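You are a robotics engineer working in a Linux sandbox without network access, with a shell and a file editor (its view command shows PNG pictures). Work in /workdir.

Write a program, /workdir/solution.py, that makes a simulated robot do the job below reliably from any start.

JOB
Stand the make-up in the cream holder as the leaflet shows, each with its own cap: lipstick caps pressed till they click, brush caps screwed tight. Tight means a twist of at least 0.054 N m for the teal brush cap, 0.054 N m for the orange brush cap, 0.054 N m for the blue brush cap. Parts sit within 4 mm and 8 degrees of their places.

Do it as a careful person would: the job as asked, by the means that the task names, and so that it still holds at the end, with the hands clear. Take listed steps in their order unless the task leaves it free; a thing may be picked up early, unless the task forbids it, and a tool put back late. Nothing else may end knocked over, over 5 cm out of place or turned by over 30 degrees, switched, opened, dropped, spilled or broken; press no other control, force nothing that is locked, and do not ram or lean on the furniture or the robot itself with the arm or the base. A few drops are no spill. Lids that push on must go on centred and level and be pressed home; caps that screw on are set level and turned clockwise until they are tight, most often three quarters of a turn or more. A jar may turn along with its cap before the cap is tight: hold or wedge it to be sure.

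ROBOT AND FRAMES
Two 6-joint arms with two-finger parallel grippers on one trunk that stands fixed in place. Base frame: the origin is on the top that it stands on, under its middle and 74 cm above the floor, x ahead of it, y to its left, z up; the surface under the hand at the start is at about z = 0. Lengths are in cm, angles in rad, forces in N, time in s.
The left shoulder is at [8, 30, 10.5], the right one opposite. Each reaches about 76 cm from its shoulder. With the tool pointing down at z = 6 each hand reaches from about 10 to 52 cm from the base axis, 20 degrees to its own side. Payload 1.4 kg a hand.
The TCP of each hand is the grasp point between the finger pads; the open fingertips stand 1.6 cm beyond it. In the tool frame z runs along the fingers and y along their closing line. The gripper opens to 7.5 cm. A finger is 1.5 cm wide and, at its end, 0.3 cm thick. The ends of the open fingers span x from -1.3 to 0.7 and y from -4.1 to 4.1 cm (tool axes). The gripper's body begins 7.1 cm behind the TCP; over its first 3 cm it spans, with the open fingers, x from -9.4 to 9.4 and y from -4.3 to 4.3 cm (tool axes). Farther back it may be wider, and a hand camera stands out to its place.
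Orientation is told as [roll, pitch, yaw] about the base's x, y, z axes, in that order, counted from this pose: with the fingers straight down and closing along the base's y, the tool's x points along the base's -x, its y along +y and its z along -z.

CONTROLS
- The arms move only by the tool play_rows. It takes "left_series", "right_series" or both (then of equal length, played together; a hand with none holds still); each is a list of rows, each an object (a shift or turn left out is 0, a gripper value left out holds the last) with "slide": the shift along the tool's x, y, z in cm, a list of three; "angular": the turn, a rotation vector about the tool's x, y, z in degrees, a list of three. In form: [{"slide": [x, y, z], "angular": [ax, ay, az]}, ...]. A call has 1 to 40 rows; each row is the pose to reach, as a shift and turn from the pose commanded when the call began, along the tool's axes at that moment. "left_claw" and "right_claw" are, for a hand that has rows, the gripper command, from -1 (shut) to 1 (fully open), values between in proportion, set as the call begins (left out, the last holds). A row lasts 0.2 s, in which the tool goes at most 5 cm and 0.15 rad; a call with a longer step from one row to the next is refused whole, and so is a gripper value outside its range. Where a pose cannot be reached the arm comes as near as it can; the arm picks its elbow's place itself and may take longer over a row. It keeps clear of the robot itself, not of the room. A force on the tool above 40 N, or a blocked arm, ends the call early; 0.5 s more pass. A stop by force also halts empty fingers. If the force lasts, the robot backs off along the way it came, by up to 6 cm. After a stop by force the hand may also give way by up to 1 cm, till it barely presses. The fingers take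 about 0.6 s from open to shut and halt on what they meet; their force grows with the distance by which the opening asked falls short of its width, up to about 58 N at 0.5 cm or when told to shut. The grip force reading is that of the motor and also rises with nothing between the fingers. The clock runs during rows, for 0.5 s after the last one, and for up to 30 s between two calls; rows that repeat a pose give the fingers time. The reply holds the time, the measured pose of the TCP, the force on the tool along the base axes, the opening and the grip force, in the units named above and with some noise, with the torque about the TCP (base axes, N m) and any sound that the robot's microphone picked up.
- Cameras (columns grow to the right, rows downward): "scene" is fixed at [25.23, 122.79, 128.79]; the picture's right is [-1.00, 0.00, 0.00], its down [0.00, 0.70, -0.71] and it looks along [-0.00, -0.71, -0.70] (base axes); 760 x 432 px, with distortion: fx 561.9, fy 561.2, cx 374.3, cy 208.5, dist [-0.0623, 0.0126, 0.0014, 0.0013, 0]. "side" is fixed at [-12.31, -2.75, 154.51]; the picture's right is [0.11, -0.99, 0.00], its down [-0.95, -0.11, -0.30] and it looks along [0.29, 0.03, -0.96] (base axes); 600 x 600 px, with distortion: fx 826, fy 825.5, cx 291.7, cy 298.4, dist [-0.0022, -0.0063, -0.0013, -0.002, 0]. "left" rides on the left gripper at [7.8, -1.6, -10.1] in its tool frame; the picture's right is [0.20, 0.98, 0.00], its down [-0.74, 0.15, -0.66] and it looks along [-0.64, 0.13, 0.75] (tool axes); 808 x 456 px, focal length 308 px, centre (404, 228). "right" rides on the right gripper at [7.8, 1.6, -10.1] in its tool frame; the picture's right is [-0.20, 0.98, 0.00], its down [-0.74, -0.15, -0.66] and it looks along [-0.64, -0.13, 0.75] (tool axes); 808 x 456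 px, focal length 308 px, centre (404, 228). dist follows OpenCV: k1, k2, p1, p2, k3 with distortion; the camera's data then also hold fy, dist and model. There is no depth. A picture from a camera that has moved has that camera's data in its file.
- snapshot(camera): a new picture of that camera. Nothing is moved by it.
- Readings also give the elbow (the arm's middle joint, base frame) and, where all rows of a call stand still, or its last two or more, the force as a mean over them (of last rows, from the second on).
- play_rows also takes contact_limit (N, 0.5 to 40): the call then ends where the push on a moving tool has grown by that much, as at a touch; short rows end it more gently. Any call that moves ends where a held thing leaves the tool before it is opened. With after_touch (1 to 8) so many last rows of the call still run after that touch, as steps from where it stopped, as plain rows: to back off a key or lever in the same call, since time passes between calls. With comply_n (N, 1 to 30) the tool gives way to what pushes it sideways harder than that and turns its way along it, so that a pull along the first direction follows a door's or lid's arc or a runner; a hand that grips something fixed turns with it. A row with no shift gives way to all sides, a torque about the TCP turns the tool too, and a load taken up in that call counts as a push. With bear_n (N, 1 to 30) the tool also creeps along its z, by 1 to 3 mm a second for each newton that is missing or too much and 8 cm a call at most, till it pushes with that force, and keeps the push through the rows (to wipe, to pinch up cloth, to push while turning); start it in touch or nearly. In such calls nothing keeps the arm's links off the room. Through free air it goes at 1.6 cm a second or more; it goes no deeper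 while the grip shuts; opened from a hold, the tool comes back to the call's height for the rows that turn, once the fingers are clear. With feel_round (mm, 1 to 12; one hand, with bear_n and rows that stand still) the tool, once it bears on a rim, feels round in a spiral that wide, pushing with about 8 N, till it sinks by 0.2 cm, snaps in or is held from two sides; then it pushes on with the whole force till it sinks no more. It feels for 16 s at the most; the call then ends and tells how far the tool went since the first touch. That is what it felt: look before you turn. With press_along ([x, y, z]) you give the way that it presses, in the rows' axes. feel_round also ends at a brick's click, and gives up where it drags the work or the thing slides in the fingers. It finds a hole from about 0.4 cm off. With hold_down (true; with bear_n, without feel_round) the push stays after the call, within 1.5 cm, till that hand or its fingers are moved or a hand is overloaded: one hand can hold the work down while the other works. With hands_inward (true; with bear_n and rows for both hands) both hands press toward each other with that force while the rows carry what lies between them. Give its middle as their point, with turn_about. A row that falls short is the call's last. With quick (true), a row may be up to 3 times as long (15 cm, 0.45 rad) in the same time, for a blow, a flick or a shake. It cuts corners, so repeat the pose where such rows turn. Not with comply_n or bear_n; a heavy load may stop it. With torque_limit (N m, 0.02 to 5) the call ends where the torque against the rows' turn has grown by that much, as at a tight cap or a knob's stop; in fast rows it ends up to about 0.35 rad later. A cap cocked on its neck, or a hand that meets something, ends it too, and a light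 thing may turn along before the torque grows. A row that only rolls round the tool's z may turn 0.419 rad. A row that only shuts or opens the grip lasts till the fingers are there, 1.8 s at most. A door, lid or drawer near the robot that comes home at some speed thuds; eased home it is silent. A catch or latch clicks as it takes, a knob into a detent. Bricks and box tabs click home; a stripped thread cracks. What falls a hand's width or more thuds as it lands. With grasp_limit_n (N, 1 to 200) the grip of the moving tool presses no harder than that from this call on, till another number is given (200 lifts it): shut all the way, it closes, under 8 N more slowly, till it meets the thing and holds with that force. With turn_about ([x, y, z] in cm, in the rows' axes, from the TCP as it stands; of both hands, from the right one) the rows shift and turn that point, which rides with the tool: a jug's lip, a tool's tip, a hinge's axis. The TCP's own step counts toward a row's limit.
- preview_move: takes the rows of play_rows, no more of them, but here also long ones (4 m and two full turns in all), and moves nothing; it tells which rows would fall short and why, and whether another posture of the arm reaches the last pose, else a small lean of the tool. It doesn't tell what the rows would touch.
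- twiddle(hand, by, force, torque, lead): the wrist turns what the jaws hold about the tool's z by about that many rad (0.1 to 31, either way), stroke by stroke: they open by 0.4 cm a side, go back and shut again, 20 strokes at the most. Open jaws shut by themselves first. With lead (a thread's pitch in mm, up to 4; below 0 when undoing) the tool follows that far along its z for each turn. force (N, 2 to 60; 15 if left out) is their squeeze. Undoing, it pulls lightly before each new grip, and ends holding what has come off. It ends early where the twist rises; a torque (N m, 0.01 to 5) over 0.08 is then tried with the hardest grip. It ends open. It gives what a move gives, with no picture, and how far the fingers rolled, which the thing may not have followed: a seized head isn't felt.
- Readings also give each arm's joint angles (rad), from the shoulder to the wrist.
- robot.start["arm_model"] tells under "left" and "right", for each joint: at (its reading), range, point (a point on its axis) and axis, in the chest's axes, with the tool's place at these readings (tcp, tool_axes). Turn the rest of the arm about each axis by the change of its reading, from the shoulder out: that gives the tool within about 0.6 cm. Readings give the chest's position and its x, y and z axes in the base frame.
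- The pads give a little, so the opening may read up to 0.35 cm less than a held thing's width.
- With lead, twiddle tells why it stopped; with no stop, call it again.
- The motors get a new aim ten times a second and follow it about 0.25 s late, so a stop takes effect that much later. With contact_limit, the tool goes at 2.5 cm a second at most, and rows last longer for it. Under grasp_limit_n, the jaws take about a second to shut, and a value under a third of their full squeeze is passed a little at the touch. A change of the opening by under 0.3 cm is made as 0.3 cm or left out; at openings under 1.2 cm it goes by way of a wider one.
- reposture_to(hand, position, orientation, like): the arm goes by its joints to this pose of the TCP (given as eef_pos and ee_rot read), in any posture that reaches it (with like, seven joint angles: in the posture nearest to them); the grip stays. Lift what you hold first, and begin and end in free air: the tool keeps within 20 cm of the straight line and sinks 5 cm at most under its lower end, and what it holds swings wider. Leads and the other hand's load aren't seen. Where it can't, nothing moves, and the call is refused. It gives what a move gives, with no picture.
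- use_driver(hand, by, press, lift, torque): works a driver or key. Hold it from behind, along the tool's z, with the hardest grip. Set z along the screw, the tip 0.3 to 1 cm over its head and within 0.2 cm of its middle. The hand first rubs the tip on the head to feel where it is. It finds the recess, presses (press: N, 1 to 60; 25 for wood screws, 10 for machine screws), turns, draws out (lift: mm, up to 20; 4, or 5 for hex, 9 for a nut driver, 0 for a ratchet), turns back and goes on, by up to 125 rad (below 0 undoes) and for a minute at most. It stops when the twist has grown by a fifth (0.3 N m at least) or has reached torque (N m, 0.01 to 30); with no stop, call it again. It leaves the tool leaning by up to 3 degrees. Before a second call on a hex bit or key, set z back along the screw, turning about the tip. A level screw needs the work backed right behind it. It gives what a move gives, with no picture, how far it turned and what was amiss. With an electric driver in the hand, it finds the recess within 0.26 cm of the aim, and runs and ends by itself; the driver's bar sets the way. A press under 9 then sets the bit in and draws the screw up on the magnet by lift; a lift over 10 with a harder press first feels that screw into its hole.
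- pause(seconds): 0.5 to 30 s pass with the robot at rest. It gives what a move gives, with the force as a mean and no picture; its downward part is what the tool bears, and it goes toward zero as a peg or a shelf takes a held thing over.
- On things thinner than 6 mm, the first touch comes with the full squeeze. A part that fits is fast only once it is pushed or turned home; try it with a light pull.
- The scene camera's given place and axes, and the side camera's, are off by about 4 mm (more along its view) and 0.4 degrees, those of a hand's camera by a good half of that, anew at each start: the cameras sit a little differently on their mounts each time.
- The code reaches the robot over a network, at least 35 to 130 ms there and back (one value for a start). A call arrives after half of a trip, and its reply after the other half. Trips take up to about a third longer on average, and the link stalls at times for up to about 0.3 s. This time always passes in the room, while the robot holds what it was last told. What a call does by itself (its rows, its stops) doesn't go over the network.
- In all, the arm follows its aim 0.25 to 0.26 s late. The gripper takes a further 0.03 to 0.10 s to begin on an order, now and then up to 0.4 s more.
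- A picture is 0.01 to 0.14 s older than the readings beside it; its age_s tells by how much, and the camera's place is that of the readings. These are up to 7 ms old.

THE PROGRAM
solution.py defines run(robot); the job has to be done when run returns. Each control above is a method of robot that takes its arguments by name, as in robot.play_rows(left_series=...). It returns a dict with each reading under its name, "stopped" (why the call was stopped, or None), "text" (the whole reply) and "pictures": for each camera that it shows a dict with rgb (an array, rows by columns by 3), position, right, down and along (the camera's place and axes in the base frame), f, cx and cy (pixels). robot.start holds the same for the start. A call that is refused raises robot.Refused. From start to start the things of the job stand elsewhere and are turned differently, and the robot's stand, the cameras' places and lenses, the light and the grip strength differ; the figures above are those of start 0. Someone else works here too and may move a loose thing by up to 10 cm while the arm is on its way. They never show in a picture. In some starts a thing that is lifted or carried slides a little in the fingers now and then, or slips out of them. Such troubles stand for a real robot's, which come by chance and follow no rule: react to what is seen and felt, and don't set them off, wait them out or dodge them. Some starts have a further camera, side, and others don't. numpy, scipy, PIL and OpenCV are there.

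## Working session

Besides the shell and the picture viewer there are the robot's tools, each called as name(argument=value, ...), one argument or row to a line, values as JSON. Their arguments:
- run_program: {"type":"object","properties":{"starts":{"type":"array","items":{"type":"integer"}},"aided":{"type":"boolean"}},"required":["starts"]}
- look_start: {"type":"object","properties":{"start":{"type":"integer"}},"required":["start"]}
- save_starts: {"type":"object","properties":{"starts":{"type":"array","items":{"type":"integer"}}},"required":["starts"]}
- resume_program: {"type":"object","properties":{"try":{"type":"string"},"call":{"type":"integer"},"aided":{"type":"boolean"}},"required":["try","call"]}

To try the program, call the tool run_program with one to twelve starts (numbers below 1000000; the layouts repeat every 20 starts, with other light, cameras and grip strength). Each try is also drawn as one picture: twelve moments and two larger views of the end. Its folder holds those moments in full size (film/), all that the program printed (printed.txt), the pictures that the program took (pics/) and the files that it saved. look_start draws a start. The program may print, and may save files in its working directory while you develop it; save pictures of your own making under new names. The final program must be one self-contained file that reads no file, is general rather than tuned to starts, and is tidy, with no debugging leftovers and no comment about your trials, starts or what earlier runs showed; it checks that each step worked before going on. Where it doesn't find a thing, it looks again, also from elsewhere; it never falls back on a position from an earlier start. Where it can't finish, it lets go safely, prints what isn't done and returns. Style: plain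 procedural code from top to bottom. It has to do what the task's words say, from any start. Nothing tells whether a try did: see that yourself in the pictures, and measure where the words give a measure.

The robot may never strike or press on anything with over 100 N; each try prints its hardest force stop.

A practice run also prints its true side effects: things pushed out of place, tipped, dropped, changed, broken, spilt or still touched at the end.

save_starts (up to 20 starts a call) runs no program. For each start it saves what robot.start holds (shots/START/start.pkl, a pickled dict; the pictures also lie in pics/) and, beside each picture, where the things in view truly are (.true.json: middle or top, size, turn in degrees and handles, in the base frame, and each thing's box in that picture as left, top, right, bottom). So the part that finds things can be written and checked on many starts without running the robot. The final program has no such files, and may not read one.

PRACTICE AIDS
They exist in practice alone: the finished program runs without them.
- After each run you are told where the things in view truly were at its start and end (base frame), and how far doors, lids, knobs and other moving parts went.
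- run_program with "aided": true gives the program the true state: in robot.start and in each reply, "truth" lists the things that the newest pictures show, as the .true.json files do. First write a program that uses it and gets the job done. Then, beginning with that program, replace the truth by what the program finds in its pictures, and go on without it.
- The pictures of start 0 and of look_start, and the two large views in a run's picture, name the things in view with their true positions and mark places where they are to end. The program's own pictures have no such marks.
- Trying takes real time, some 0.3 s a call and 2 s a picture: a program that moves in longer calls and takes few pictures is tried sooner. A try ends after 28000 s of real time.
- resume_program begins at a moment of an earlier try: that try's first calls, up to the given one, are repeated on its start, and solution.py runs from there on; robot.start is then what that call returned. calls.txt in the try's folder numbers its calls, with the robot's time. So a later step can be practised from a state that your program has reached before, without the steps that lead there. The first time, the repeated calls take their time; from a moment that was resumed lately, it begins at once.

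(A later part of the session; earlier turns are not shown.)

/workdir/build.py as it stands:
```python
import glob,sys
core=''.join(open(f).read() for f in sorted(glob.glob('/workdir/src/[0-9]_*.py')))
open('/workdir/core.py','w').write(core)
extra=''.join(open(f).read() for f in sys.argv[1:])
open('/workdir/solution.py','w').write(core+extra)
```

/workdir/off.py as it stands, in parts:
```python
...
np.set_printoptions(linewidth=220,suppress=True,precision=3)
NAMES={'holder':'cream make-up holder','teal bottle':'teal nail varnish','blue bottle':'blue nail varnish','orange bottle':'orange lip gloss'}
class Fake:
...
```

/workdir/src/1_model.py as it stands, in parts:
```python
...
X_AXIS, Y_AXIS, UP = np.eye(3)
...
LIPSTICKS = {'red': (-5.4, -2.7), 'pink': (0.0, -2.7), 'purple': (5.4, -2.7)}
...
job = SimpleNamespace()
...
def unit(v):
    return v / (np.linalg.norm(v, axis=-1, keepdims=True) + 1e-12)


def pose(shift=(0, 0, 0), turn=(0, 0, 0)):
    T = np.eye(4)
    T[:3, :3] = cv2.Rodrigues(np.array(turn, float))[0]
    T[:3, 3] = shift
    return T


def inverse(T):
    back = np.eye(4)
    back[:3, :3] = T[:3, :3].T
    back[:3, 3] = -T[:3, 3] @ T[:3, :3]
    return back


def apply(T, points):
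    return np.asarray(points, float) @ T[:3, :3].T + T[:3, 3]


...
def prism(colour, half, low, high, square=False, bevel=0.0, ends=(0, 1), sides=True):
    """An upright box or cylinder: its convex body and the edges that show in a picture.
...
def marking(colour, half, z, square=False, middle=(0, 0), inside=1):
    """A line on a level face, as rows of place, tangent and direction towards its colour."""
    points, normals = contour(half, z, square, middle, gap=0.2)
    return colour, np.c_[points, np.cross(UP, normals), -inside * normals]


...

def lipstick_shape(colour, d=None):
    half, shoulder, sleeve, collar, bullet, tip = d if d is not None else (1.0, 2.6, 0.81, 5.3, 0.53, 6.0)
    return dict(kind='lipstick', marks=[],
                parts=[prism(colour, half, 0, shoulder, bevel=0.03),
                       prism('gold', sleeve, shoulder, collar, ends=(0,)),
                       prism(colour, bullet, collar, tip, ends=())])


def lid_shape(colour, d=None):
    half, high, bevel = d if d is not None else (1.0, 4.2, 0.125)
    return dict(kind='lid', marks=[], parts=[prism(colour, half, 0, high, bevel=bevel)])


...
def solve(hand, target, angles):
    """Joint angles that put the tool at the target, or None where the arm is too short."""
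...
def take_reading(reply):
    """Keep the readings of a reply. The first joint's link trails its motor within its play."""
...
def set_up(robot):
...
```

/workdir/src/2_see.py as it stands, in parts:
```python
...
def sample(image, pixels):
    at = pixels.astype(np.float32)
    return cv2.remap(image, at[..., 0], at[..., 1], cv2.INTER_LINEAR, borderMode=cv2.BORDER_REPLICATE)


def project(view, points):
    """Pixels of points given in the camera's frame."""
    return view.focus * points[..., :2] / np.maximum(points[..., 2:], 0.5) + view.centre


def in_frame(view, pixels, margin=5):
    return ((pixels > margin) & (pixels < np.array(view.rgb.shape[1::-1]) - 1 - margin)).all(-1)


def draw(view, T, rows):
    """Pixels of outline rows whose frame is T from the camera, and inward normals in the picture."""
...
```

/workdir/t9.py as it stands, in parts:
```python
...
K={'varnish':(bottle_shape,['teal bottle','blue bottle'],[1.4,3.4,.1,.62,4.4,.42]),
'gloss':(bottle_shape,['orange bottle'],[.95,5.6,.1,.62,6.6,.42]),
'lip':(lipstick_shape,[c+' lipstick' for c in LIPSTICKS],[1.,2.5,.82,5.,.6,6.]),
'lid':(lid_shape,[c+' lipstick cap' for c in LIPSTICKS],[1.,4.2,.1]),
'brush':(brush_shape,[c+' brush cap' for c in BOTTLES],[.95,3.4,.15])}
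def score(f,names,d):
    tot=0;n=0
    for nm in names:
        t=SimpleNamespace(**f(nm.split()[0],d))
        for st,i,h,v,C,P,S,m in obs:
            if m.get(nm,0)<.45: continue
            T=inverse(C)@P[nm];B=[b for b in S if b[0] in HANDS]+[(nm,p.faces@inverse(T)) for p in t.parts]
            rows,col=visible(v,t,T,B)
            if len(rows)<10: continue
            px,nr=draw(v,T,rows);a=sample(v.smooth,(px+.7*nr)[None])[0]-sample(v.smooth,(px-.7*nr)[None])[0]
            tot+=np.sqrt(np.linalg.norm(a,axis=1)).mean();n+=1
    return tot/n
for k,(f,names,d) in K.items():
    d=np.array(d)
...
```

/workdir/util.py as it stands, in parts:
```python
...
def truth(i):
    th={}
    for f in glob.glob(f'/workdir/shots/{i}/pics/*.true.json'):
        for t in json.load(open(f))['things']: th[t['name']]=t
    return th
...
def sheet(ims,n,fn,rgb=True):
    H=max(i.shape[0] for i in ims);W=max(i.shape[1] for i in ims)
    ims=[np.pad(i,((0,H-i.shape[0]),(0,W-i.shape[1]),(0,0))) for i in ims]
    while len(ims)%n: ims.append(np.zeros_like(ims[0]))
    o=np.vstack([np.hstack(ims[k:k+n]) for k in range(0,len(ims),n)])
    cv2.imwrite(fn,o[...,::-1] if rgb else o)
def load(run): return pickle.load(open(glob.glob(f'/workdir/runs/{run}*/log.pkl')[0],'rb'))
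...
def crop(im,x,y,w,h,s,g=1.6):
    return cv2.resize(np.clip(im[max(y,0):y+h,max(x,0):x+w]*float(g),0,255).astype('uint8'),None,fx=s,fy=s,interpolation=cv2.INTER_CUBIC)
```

View /workdir/v/a.png

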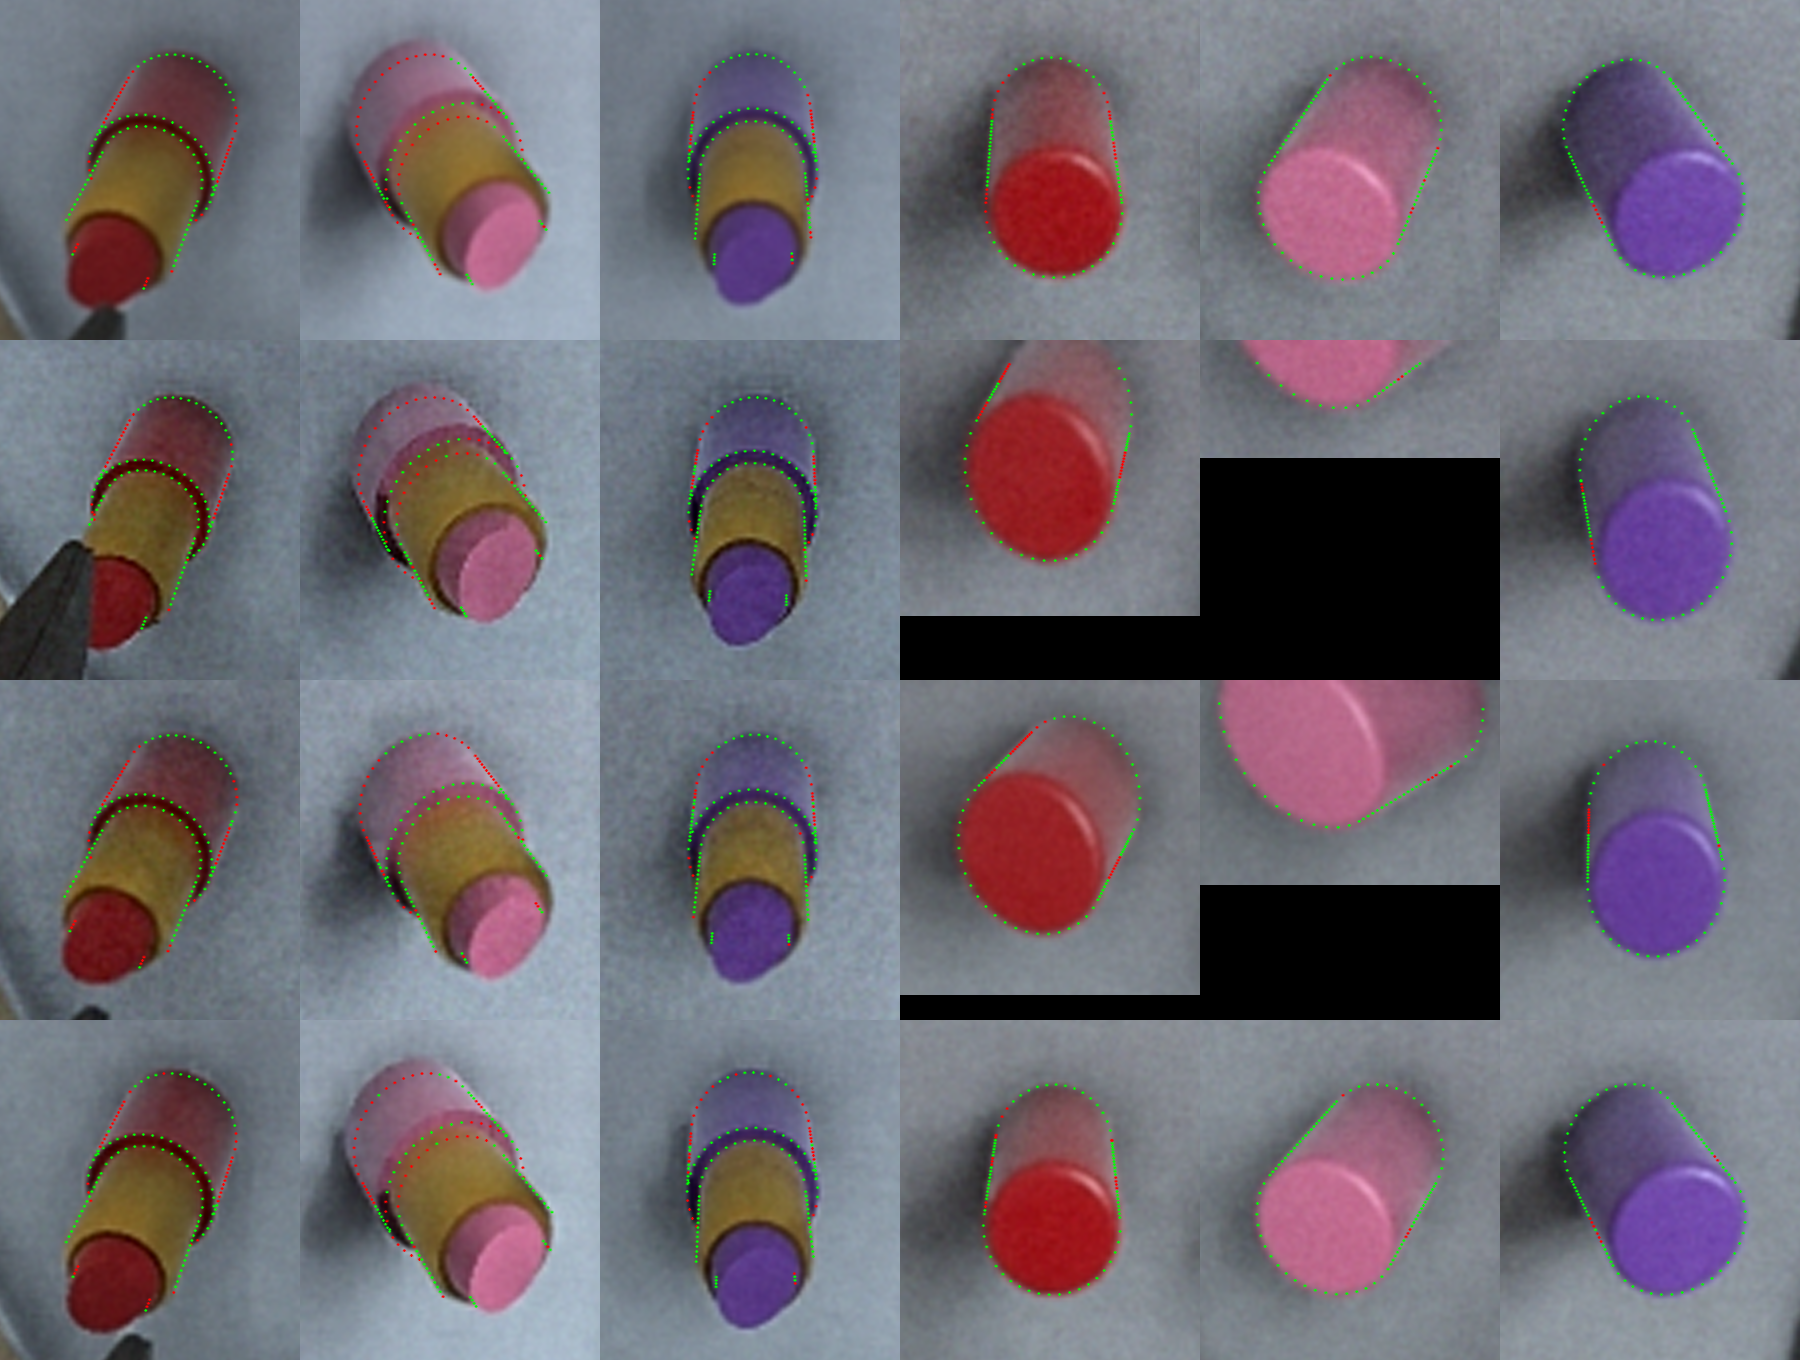

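```bash
cd /workdir && cat > t10.py <<'E'
from off import *
obs=pickle.load(open('obs.pkl','rb'));ims=[]
for st,i,h,v,C,P,S,m in obs:
    for c in LIPSTICKS:
        n=c+' lipstick'
        if m.get(n,0)>.5:
            T=inverse(C)@P[n];e=inverse(T)[:3,3];ang=np.degrees(np.arctan2(np.hypot(*e[:2]),e[2]-5))
            p=project(v,apply(T,[0,0,4.5]))
            if ang>33 and in_frame(v,p,30):
                o=crop(v.rgb,int(p[0])-30,int(p[1])-35,60,70,5,1.8).copy();cv2.putText(o,f'{ang:.0f} {np.degrees(np.arctan2(e[1],e[0]))-truth(st)[n]["yaw"]:.0f}',(3,20),0,.7,(255,255,255),2);ims.append(o)
print(len(ims));sheet(ims[:24],6,'v/a.png')
for st in range(6): print([ (truth(st)[c+' lipstick']['yaw']) for c in LIPSTICKS],truth(st)['blue make-up tray']['yaw'])
print(truth(4)['red lipstick'],truth(4)['teal brush cap'],truth(4)['cream make-up holder'])
E
python t10.py
```

```text
19
[-95.0, -95.0, -95.0] -95.0
[-80.0, -80.0, -80.0] -80.0Traceback (most recent call last):
  File "/workdir/t10.py", line 12, in <module>
    for st in range(6): print([ (truth(st)[c+' lipstick']['yaw']) for c in LIPSTICKS],truth(st)['blue make-up tray']['yaw'])
                                                                                      ~~~~~~~~~^^^^^^^^^^^^^^^^^^^^^
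KeyError: 'blue make-up tray'
```

View /workdir/v/a.png

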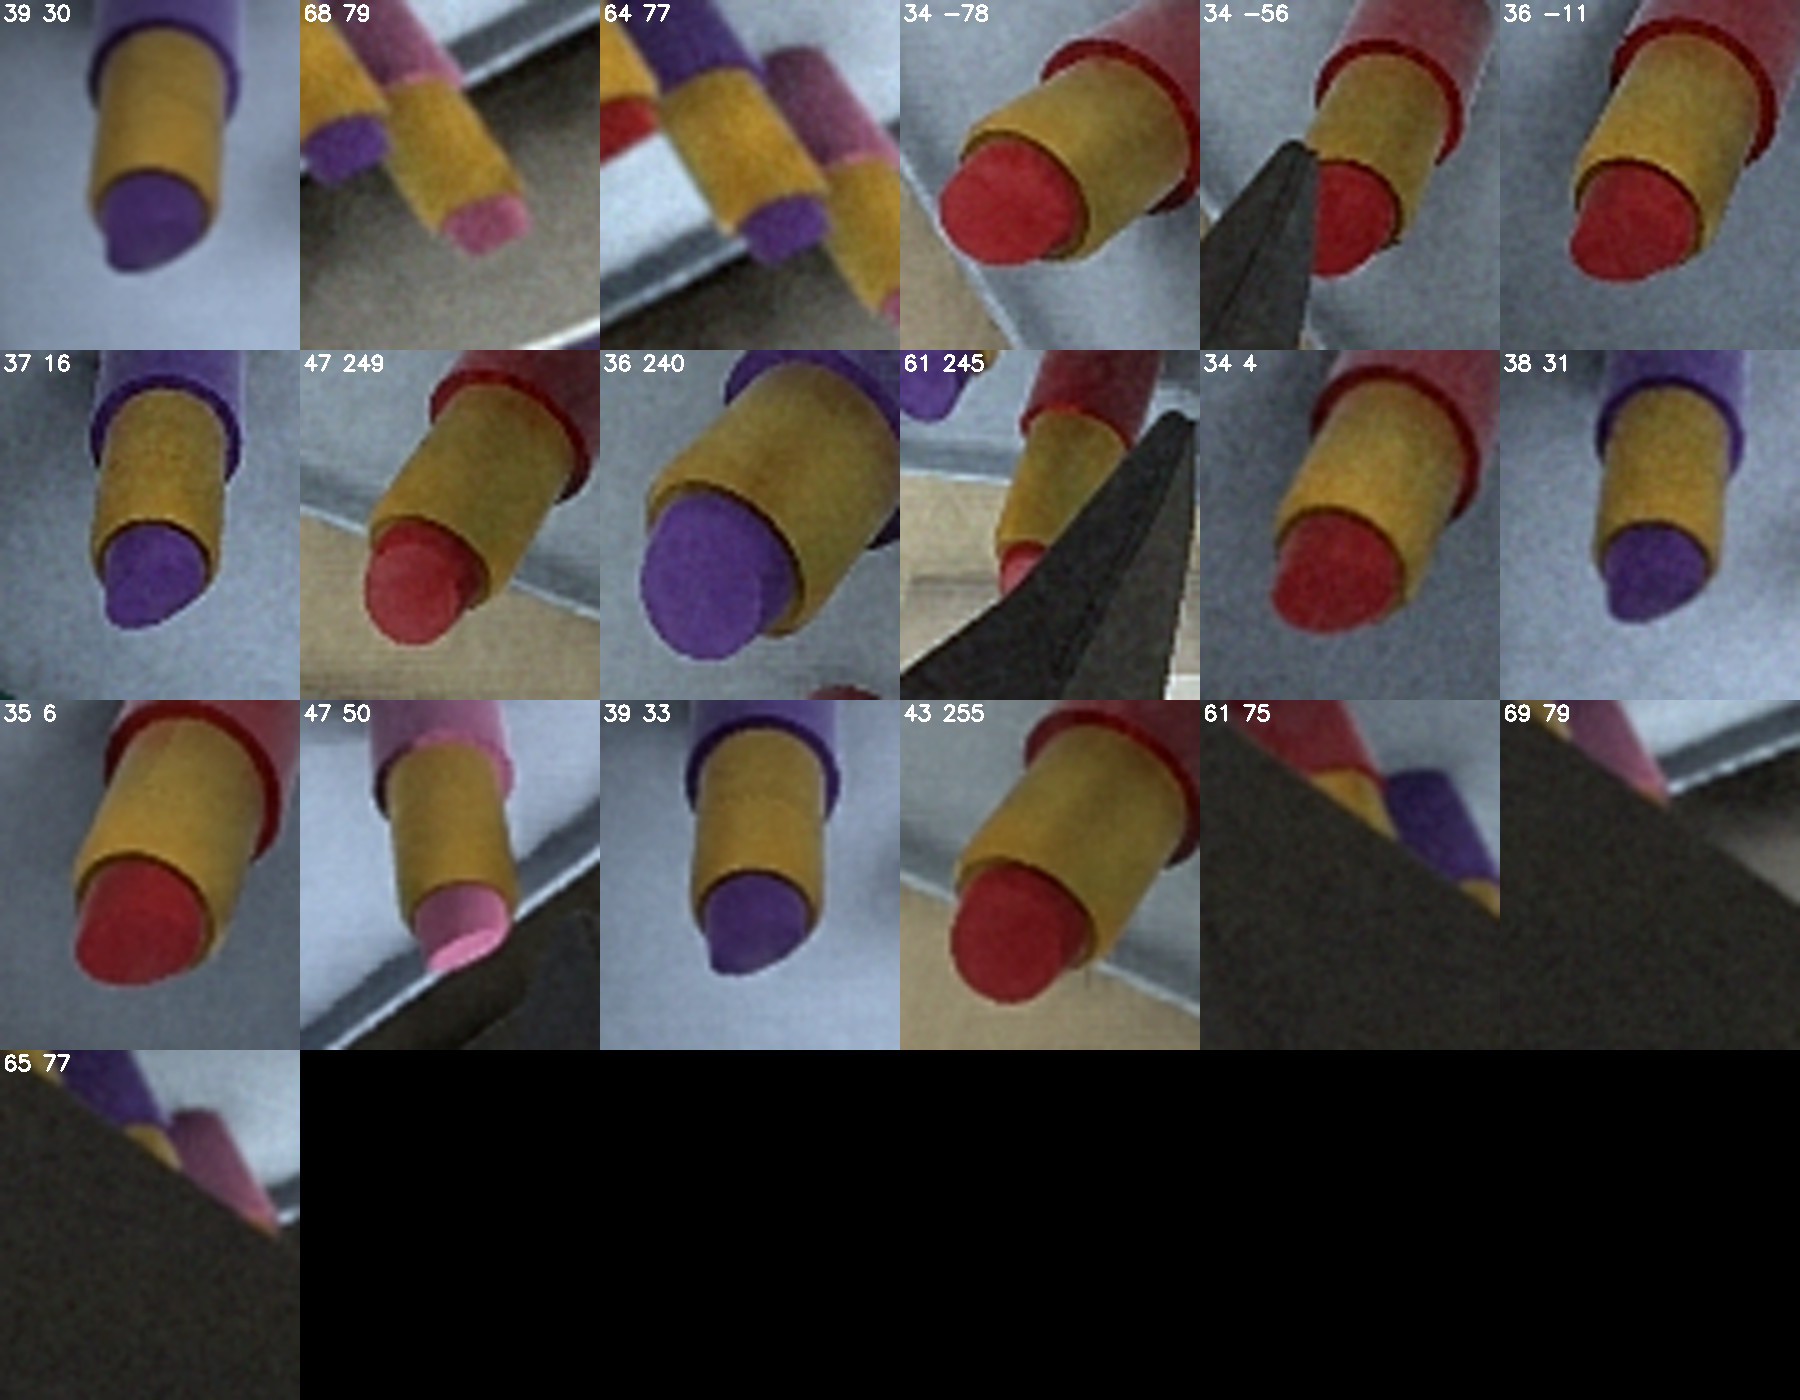

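```bash
cd /workdir && python - <<'E'
s=open('src/1_model.py').read()
a=s.index("    half, shoulder, sleeve, collar");b=s.index("def lid_shape")
s=s[:a]+'''    half, shoulder, sleeve, collar, ring, mouth, bullet, tip = d if d is not None else (1.0, 2.6, 0.81, 5.1, 0.66, 5.3, 0.62, 6.3)
    return dict(kind='lipstick', marks=[marking('gold', ring, mouth, inside=-1)],
                parts=[prism(colour, half, 0, shoulder, bevel=0.03),
                       prism('gold', sleeve, shoulder, collar, ends=(0,)),
                       prism(colour, bullet, collar, tip, ends=(), sides=False)])


'''+s[b:]
open('src/1_model.py','w').write(s)
s=open('t9.py').read()
s=s.replace("[1.,2.5,.82,5.,.6,6.]","[1.,2.6,.81,5.1,.66,5.3]").replace("f(nm.split()[0],d)","f(nm.split()[0],list(d)+[.62,6.3]*(f is lipstick_shape))").replace("rows,col=visible","rows,col,_=visible").replace("for k,(f,names,d) in K.items():","for k,(f,names,d) in list(K.items())[2:3]:").replace("t=SimpleNamespace(","t=SimpleNamespace(name=nm,")
open('t9.py','w').write(s)
E
python build.py; python t9.py; python - <<'E'
import sys;sys.path.insert(0,'/workdir')
from off import *
obs=pickle.load(open('/workdir/obs.pkl','rb'))
def hs(px):
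    l=np.log(px+6);a=.866*(l[0]-l[1]);b=(l[0]+l[1])/2-l[2];return np.degrees(np.arctan2(b,a)),np.hypot(a,b)
for n,z,r in (('red lipstick cap',4.2,0),('red lipstick cap',2,1),('red lipstick',3.8,.8),('red lipstick',1.5,1),('pink lipstick',1.5,1),('orange bottle',3,.95),('orange brush cap',3.4,0),('orange brush cap',1.5,.9),('purple lipstick',1.5,1)):
    o=[]
    for st,i,h,v,C,P,S,m in obs:
        if m.get(n,0)>.55:
            T=inverse(C)@P[n];e=inverse(T)[:3,3];p=project(v,apply(T,[*(unit(e[:2])*r),z]))
            if in_frame(v,p,3): o.append(hs(v.smooth[int(p[1]),int(p[0])]))
    print(n,z,np.percentile(o,[10,50,90],axis=0).T.round(2).tolist())
E
```

```text
lip [1.   2.6  0.81 5.4  0.76 5.3 ] 4.285003
lip [1.012 2.6   0.81  5.4   0.76  5.3  ] 4.287793
red lipstick cap 4.2 [[23.9, 25.83, 27.47], [0.56, 1.04, 1.64]]
red lipstick cap 2 [[-62.64, 24.29, 27.98], [0.34, 0.53, 0.83]]
red lipstick 3.8 [[76.43, 78.12, 79.03], [0.67, 0.74, 0.78]]
red lipstick 1.5 [[20.29, 21.58, 24.59], [0.46, 0.57, 0.66]]
pink lipstick 1.5 [[-24.73, -14.34, -7.59], [0.16, 0.21, 0.3]]
orange bottle 3 [[57.06, 61.46, 66.92], [0.56, 0.8, 1.01]]
orange brush cap 3.4 [[55.62, 66.42, 68.08], [0.5, 1.15, 1.28]]
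orange brush cap 1.5 [[61.58, 64.83, 67.33], [0.89, 1.07, 1.17]]
purple lipstick 1.5 [[-82.26, -77.32, -70.51], [0.31, 0.37, 0.52]]
```

```bash
cd /workdir && cat > t11.py <<'E'
from off import *
obs=pickle.load(open('obs.pkl','rb'))
rs=np.arange(.56,.78,.03);zs=np.arange(5.0,5.7,.07);S_=np.zeros((len(rs),len(zs)))
for st,i,h,v,C,P,S,m in obs:
    for c in ('red','purple'):
        n=c+' lipstick'
        if m.get(n,0)<.55: continue
        T=inverse(C)@P[n];e=inverse(T)[:3,3];a=np.arctan2(e[1],e[0])+np.linspace(-1.6,1.6,25);u=np.c_[np.cos(a),np.sin(a),0*a]
        for j,r in enumerate(rs):
            for k,z in enumerate(zs):
                px,nr=draw(v,T,np.c_[u*r+z*UP,np.cross(UP,u),u]);d=sample(v.smooth,(px+.7*nr)[None])[0]-sample(v.smooth,(px-.7*nr)[None])[0]
                S_[j,k]+=np.sqrt(np.maximum(d[:,1],0)).mean()
print(zs);print(np.c_[rs,S_.round(0)])
E
python t11.py
```

```text
[5.   5.07 5.14 5.21 5.28 5.35 5.42 5.49 5.56 5.63 5.7 ]
[[  0.56  64.    51.    37.    27.    25.    26.    27.    26.    26.    28.    30.  ]
 [  0.59  76.    66.    50.    34.    26.    24.    27.    27.    28.    30.    32.  ]
 [  0.62  85.    83.    71.    52.    36.    28.    28.    31.    32.    33.    34.  ]
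 [  0.65  88.    95.    92.    79.    59.    43.    36.    35.    36.    36.    36.  ]
 [  0.68  82.    96.   102.    99.    86.    66.    51.    43.    41.    39.    38.  ]
 [  0.71  68.    86.   100.   107.   102.    88.    69.    54.    46.    41.    39.  ]
 [  0.74  53.    69.    88.   101.   106.   100.    84.    66.    52.    44.    40.  ]
 [  0.77  40.    52.    69.    86.    98.   100.    91.    76.    60.    48.    41.  ]]
```

```bash
cd /workdir && python - <<'E'
s=open('src/1_model.py').read()
s=s.replace("(1.0, 2.6, 0.81, 5.1, 0.66, 5.3, 0.62, 6.3)","(1.0, 2.6, 0.81, 5.2, 0.7, 5.21, 0.62, 6.3)")
open('src/1_model.py','w').write(s)
E
python build.py; cat > t12.py <<'E'
from off import *
L=load('005_start4');R=Fake(L[0][2]);set_up(R)
print(job.arms['left'].limits.T, job.arms['left'].axes.round(2))
for i,(n,k,o) in enumerate(L):
    if n=='play_rows':
        h='left' if 'left_series' in k else 'right';a=job.arms[h];q0=a.angles;T0=a.read;r=k[h+'_series'][-1]
        qc=solve(h,T0@pose(r.get('slide',[0,0,0]),np.radians(r.get('angular',[0,0,0]))),q0)
        take_reading(o)
        if h=='left' and i>25 and qc is not None: print(i,np.degrees(qc-q0).round(2),np.degrees(a.angles-qc).round(2),o[h+'_wrist_force'],o[h+'_torque'])
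print(o['text'] if 'text' in o else '')
E
python t12.py
```

```text
[[-2.583 -1.536  0.035 -1.536  0.035 -2.059]
 [ 3.019  2.059  3.054  1.536  3.107  2.059]] [[ 0.    0.   -1.  ]
 [ 0.01  1.    0.  ]
 [ 0.01  1.    0.  ]
 [ 0.01  1.    0.  ]
 [ 1.   -0.01 -0.03]
 [ 0.03  0.    1.  ]]
26 [ 2.25 -3.04  4.35 -1.31  0.56  2.18] [ 0.03 -0.18  0.23 -0.39  0.08  0.03] [0.7, -0.8, 1.2] [0.02, 0.03, -0.02]
27 [-2.25  3.03 -4.34  1.31 -0.57 -2.18] [ 0.16 -0.89  0.64 -0.38  0.4   0.43] [0.0, 0.2, -0.7] [-0.02, -0.02, 0.0]
29 [-1.82 -3.75  5.34 -1.5   1.59  5.98] [ 0.06  0.86 -0.55  0.56 -0.18 -0.29] [0.2, -0.7, 1.1] [-0.01, 0.04, -0.02]
30 [ 1.82  3.75 -5.35  1.51 -1.61 -5.97] [-0.27 -1.02  0.83 -0.62  0.38  0.09] [-1.3, 1.7, -1.5] [0.01, -0.02, 0.03]
32 [ 1.69  4.11 -6.11  2.09 -1.62 -6.1 ] [-0.19  0.18 -0.19  0.09 -0.22  0.14] [-3.1, 3.9, -1.6] [0.0, -0.05, 0.05]
33 [-1.69 -4.12  6.14 -2.11  1.63  6.1 ] [ 0.36  0.8  -0.47  0.26 -0.55 -0.46] [0.9, -2.7, 0.6] [0.03, 0.06, -0.05]
35 [ -0.46  15.77 -29.59  25.09  -1.18  -0.32] [ 0.05 -2.68  4.14 -3.1   0.6   0.37] [-2.8, 2.4, -1.5] [0.01, -0.03, -0.01]
36 [  0.48 -14.78  27.78 -24.26   1.26   0.21] [-0.11  0.49 -0.22  0.09 -0.09  0.2 ] [1.2, -0.8, 0.4] [0.04, 0.03, 0.01]
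38 [  0.58 -10.71  18.89 -19.41   1.45   0.04] [-0.08 -0.17  0.3  -0.12 -0.45  0.04] [0.9, -1.7, 0.6] [-0.01, 0.02, 0.0]
39 [ -0.59  10.67 -18.8   19.36  -1.45  -0.13] [ 0.21 -0.91  0.92 -0.54  0.49 -0.21] [-3.0, 4.1, -1.9] [-0.04, -0.06, -0.02]
41 [-0.11  0.15 -0.22  0.07 -0.03 -0.11] [ 0.06  0.2  -0.37  0.17 -0.1   0.06] [-1.1, 1.2, -0.4] [0.02, -0.05, -0.04]
42 [-0.11  0.15 -0.22  0.07 -0.03 -0.11] [-0.06 -0.01 -0.08  0.15  0.16  0.17] [-1.4, 0.8, -2.2] [-0.01, -0.03, 0.01]
43 [-0.11  0.15 -0.22  0.07 -0.03 -0.11] [ 0.05 -0.14  0.29 -0.15  0.01  0.05] [-0.5, 1.1, -0.4] [0.02, -0.01, 0.02]
44 [-0.11  0.15 -0.23  0.07 -0.03 -0.11] [-0.04  0.06 -0.09  0.02 -0.01 -0.04] [-1.6, 0.6, -1.1] [-0.02, -0.04, 0.03]
45 [-0.11  0.15 -0.23  0.07 -0.03 -0.11] [-0.   -0.02  0.02 -0.05 -0.   -0.  ] [-1.5, 1.6, -0.6] [0.02, -0.04, 0.02]
46 [-0.11  0.16 -0.23  0.07 -0.03 -0.11] [ 0.01  0.08 -0.02 -0.06  0.    0.  ] [-0.8, 1.7, -0.1] [0.0, -0.02, -0.01]
47 [ 0.11 -0.16  0.23 -0.07  0.03  0.11] [-0.08  0.15 -0.24  0.09 -0.02 -0.08] [-0.3, 1.2, -1.2] [0.02, 0.02, 0.0]
48 [ 0.11 -0.16  0.23 -0.07  0.03  0.11] [-0.07  0.16 -0.24  0.08 -0.02 -0.07] [-1.2, 0.3, -0.6] [0.02, -0.07, 0.01]
49 [ 0.11 -0.16  0.23 -0.07  0.03  0.11] [-0.02  0.15 -0.23  0.07 -0.04 -0.13] [0.0, 0.5, 0.6] [-0.03, -0.03, 0.01]
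50 [ 0.11 -0.16  0.23 -0.07  0.03  0.11] [-0.02 -0.04  0.16 -0.06 -0.01 -0.02] [0.8, -0.3, 0.0] [0.01, -0.01, 0.01]
51 [ 0.11 -0.16  0.23 -0.07  0.03  0.11] [-0.07  0.16 -0.24  0.08 -0.05 -0.18] [0.8, -0.9, 0.6] [0.0, -0.03, -0.03]
52 [ 0.11 -0.16  0.23 -0.07  0.03  0.11] [-0.04  0.18 -0.07  0.11 -0.01 -0.04] [0.6, -0.7, 0.4] [0.02, 0.01, -0.02]
53 [-0.09 -0.19  0.28 -0.09 -0.02 -0.09] [ 0.03 -0.01  0.23  0.06  0.04  0.14] [0.9, -1.1, 0.5] [-0.04, 0.0, -0.01]
54 [-0.09 -0.19  0.28 -0.09 -0.02 -0.09] [ 0.05  0.21 -0.22  0.13  0.01  0.04] [0.8, -0.2, 0.9] [0.01, 0.02, 0.01]
55 [-0.09 -0.19  0.28 -0.09 -0.02 -0.09] [ 0.09 -0.24  0.18  0.06  0.02  0.08] [1.1, -1.0, 1.2] [0.01, -0.02, 0.0]
56 [-0.09 -0.19  0.27 -0.08 -0.02 -0.09] [-0.03 -0.02 -0.02  0.04  0.02  0.08] [1.4, -1.5, 0.4] [0.05, 0.02, 0.03]
57 [-0.09 -0.19  0.27 -0.08 -0.02 -0.09] [ 0.09  0.19 -0.25  0.06  0.02  0.09] [1.0, -0.5, 0.6] [0.01, 0.03, 0.02]
58 [-0.09 -0.19  0.27 -0.08 -0.02 -0.09] [ 0.03 -0.16  0.19 -0.02  0.01  0.03] [2.0, -1.0, 0.6] [0.03, -0.01, 0.01]
59 [ 0.09  0.19 -0.27  0.08  0.02  0.09] [-0.05 -0.18  0.26 -0.08 -0.01 -0.05] [0.5, -0.2, 0.2] [0.03, 0.0, 0.02]
60 [ 0.09  0.19 -0.27  0.08  0.02  0.09] [-0.01 -0.24  0.37 -0.13 -0.03 -0.12] [-0.2, 0.4, -0.1] [-0.02, -0.03, -0.05]
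61 [ 0.09  0.19 -0.27  0.08  0.02  0.09] [-0.1  -0.12 -0.06 -0.05 -0.03 -0.1 ] [-1.3, 1.2, -0.2] [0.03, -0.02, -0.05]
62 [ 0.09  0.19 -0.27  0.08  0.02  0.09] [-0.03 -0.18  0.26 -0.08 -0.01 -0.03] [-0.6, 0.4, -0.3] [0.0, -0.03, -0.01]
63 [ 0.09  0.19 -0.27  0.08  0.02  0.09] [-0.06 -0.02 -0.12 -0.14 -0.02 -0.06] [-1.0, 0.9, -1.2] [0.0, -0.03, 0.01]
64 [ 0.09  0.19 -0.27  0.08  0.03  0.09] [-0.02  0.11 -0.32  0.04 -0.01 -0.02] [0.0, 0.3, -0.7] [-0.01, 0.01, 0.02]
65 [ 0.    0.01 -0.24  0.23  0.    0.  ] [-0.06  0.04  0.16 -0.02 -0.02 -0.06] [-2.5, 2.2, -2.3] [-0.01, -0.02, 0.04]
66 [ 0.    0.01 -0.24  0.23  0.    0.  ] [ 0.07  0.   -0.    0.    0.02  0.07] [-0.3, 0.7, -0.7] [0.01, -0.01, 0.0]
67 [ 0.    0.01 -0.24  0.23  0.    0.  ] [ 0.09 -0.03 -0.1  -0.04  0.08  0.08] [-1.4, 1.1, -0.4] [0.0, -0.03, 0.01]
68 [ 0.    0.01 -0.24  0.23  0.    0.  ] [-0.05  0.04 -0.3   0.27 -0.01 -0.05] [-1.7, 2.1, -1.7] [-0.04, -0.05, 0.02]
69 [ 0.    0.01 -0.25  0.23  0.    0.  ] [-0.01 -0.06  0.17 -0.11 -0.   -0.01] [-1.5, 1.2, -0.2] [-0.05, 0.01, -0.01]
70 [ 0.    0.01 -0.25  0.23  0.    0.  ] [-0.03  0.1  -0.16  0.17 -0.01 -0.03] [-0.8, 1.1, -0.3] [0.0, -0.03, -0.04]
71 [-0.   -0.02  0.25 -0.23 -0.   -0.  ] [ 0.04  0.08 -0.23  0.21 -0.05  0.04] [0.0, 1.5, -0.4] [0.01, -0.03, -0.01]
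72 [-0.   -0.02  0.25 -0.23 -0.   -0.  ] [ 0.02 -0.08 -0.04  0.06  0.01  0.02] [0.6, -0.5, -0.4] [0.02, -0.01, 0.03]
73 [-0.   -0.02  0.25 -0.23 -0.   -0.  ] [-0.02  0.    0.18 -0.12 -0.   -0.02] [0.0, -0.3, 0.4] [0.04, 0.01, 0.0]
74 [-0.   -0.01  0.25 -0.23 -0.   -0.  ] [ 0.01  0.04 -0.    0.08  0.    0.  ] [0.2, -0.4, 0.1] [0.03, -0.02, 0.0]
75 [-0.   -0.01  0.25 -0.23 -0.   -0.  ] [-0.03  0.01 -0.08 -0.05 -0.01 -0.03] [-0.9, -0.3, 0.1] [0.05, 0.01, 0.01]
76 [-0.   -0.01  0.24 -0.23 -0.   -0.  ] [ 0.02 -0.02 -0.17  0.2   0.01  0.02] [0.6, -1.2, 0.5] [0.01, -0.03, 0.0]
77 [-47.86 -25.33  27.18  10.35  -0.78   3.49] [ 0.43  0.02  0.82 -0.86  0.32  0.75] [0.8, -0.7, -0.4] [0.0, 0.04, 0.01]
t: 160.2
left_eef_pos: [30.05, 28.03, 13.17]
left_ee_rot: [-0.01, -0.07, 0.005]
left_wrist_force: [1.1, 0.1, 0.7]
left_torque: [0.04, -0.02, 0.01]
left_gripper_width: 7.42
left_gripper_force: 0.0
left_joint angles: [0.066, -0.016, 0.0, 1.805, 1.283, 1.566, 0.072]
left_elbow: [7.62, 29.91, 36.91]
right_eef_pos: [29.96, -27.96, 13.75]
right_ee_rot: [-0.002, -0.05, -0.002]
right_wrist_force: [-2.7, 0.2, -1.7]
right_torque: [0.01, -0.06, 0.02]
right_gripper_width: 7.5
right_gripper_force: 0.1
right_joint angles: [0.075, 0.002, 0.0, 1.766, 1.325, 1.576, 0.075]
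right_elbow: [8.0, -29.8, 36.92]
right joints allow a turn about the tool's z of: [2.094, -2.269]
chest position: [0.01, -0.01, 10.49]
chest axes: [[1.0, 0.0, 0.0], [0.0, 1.0, 0.0], [0.0, 0.0, 1.0]]
```

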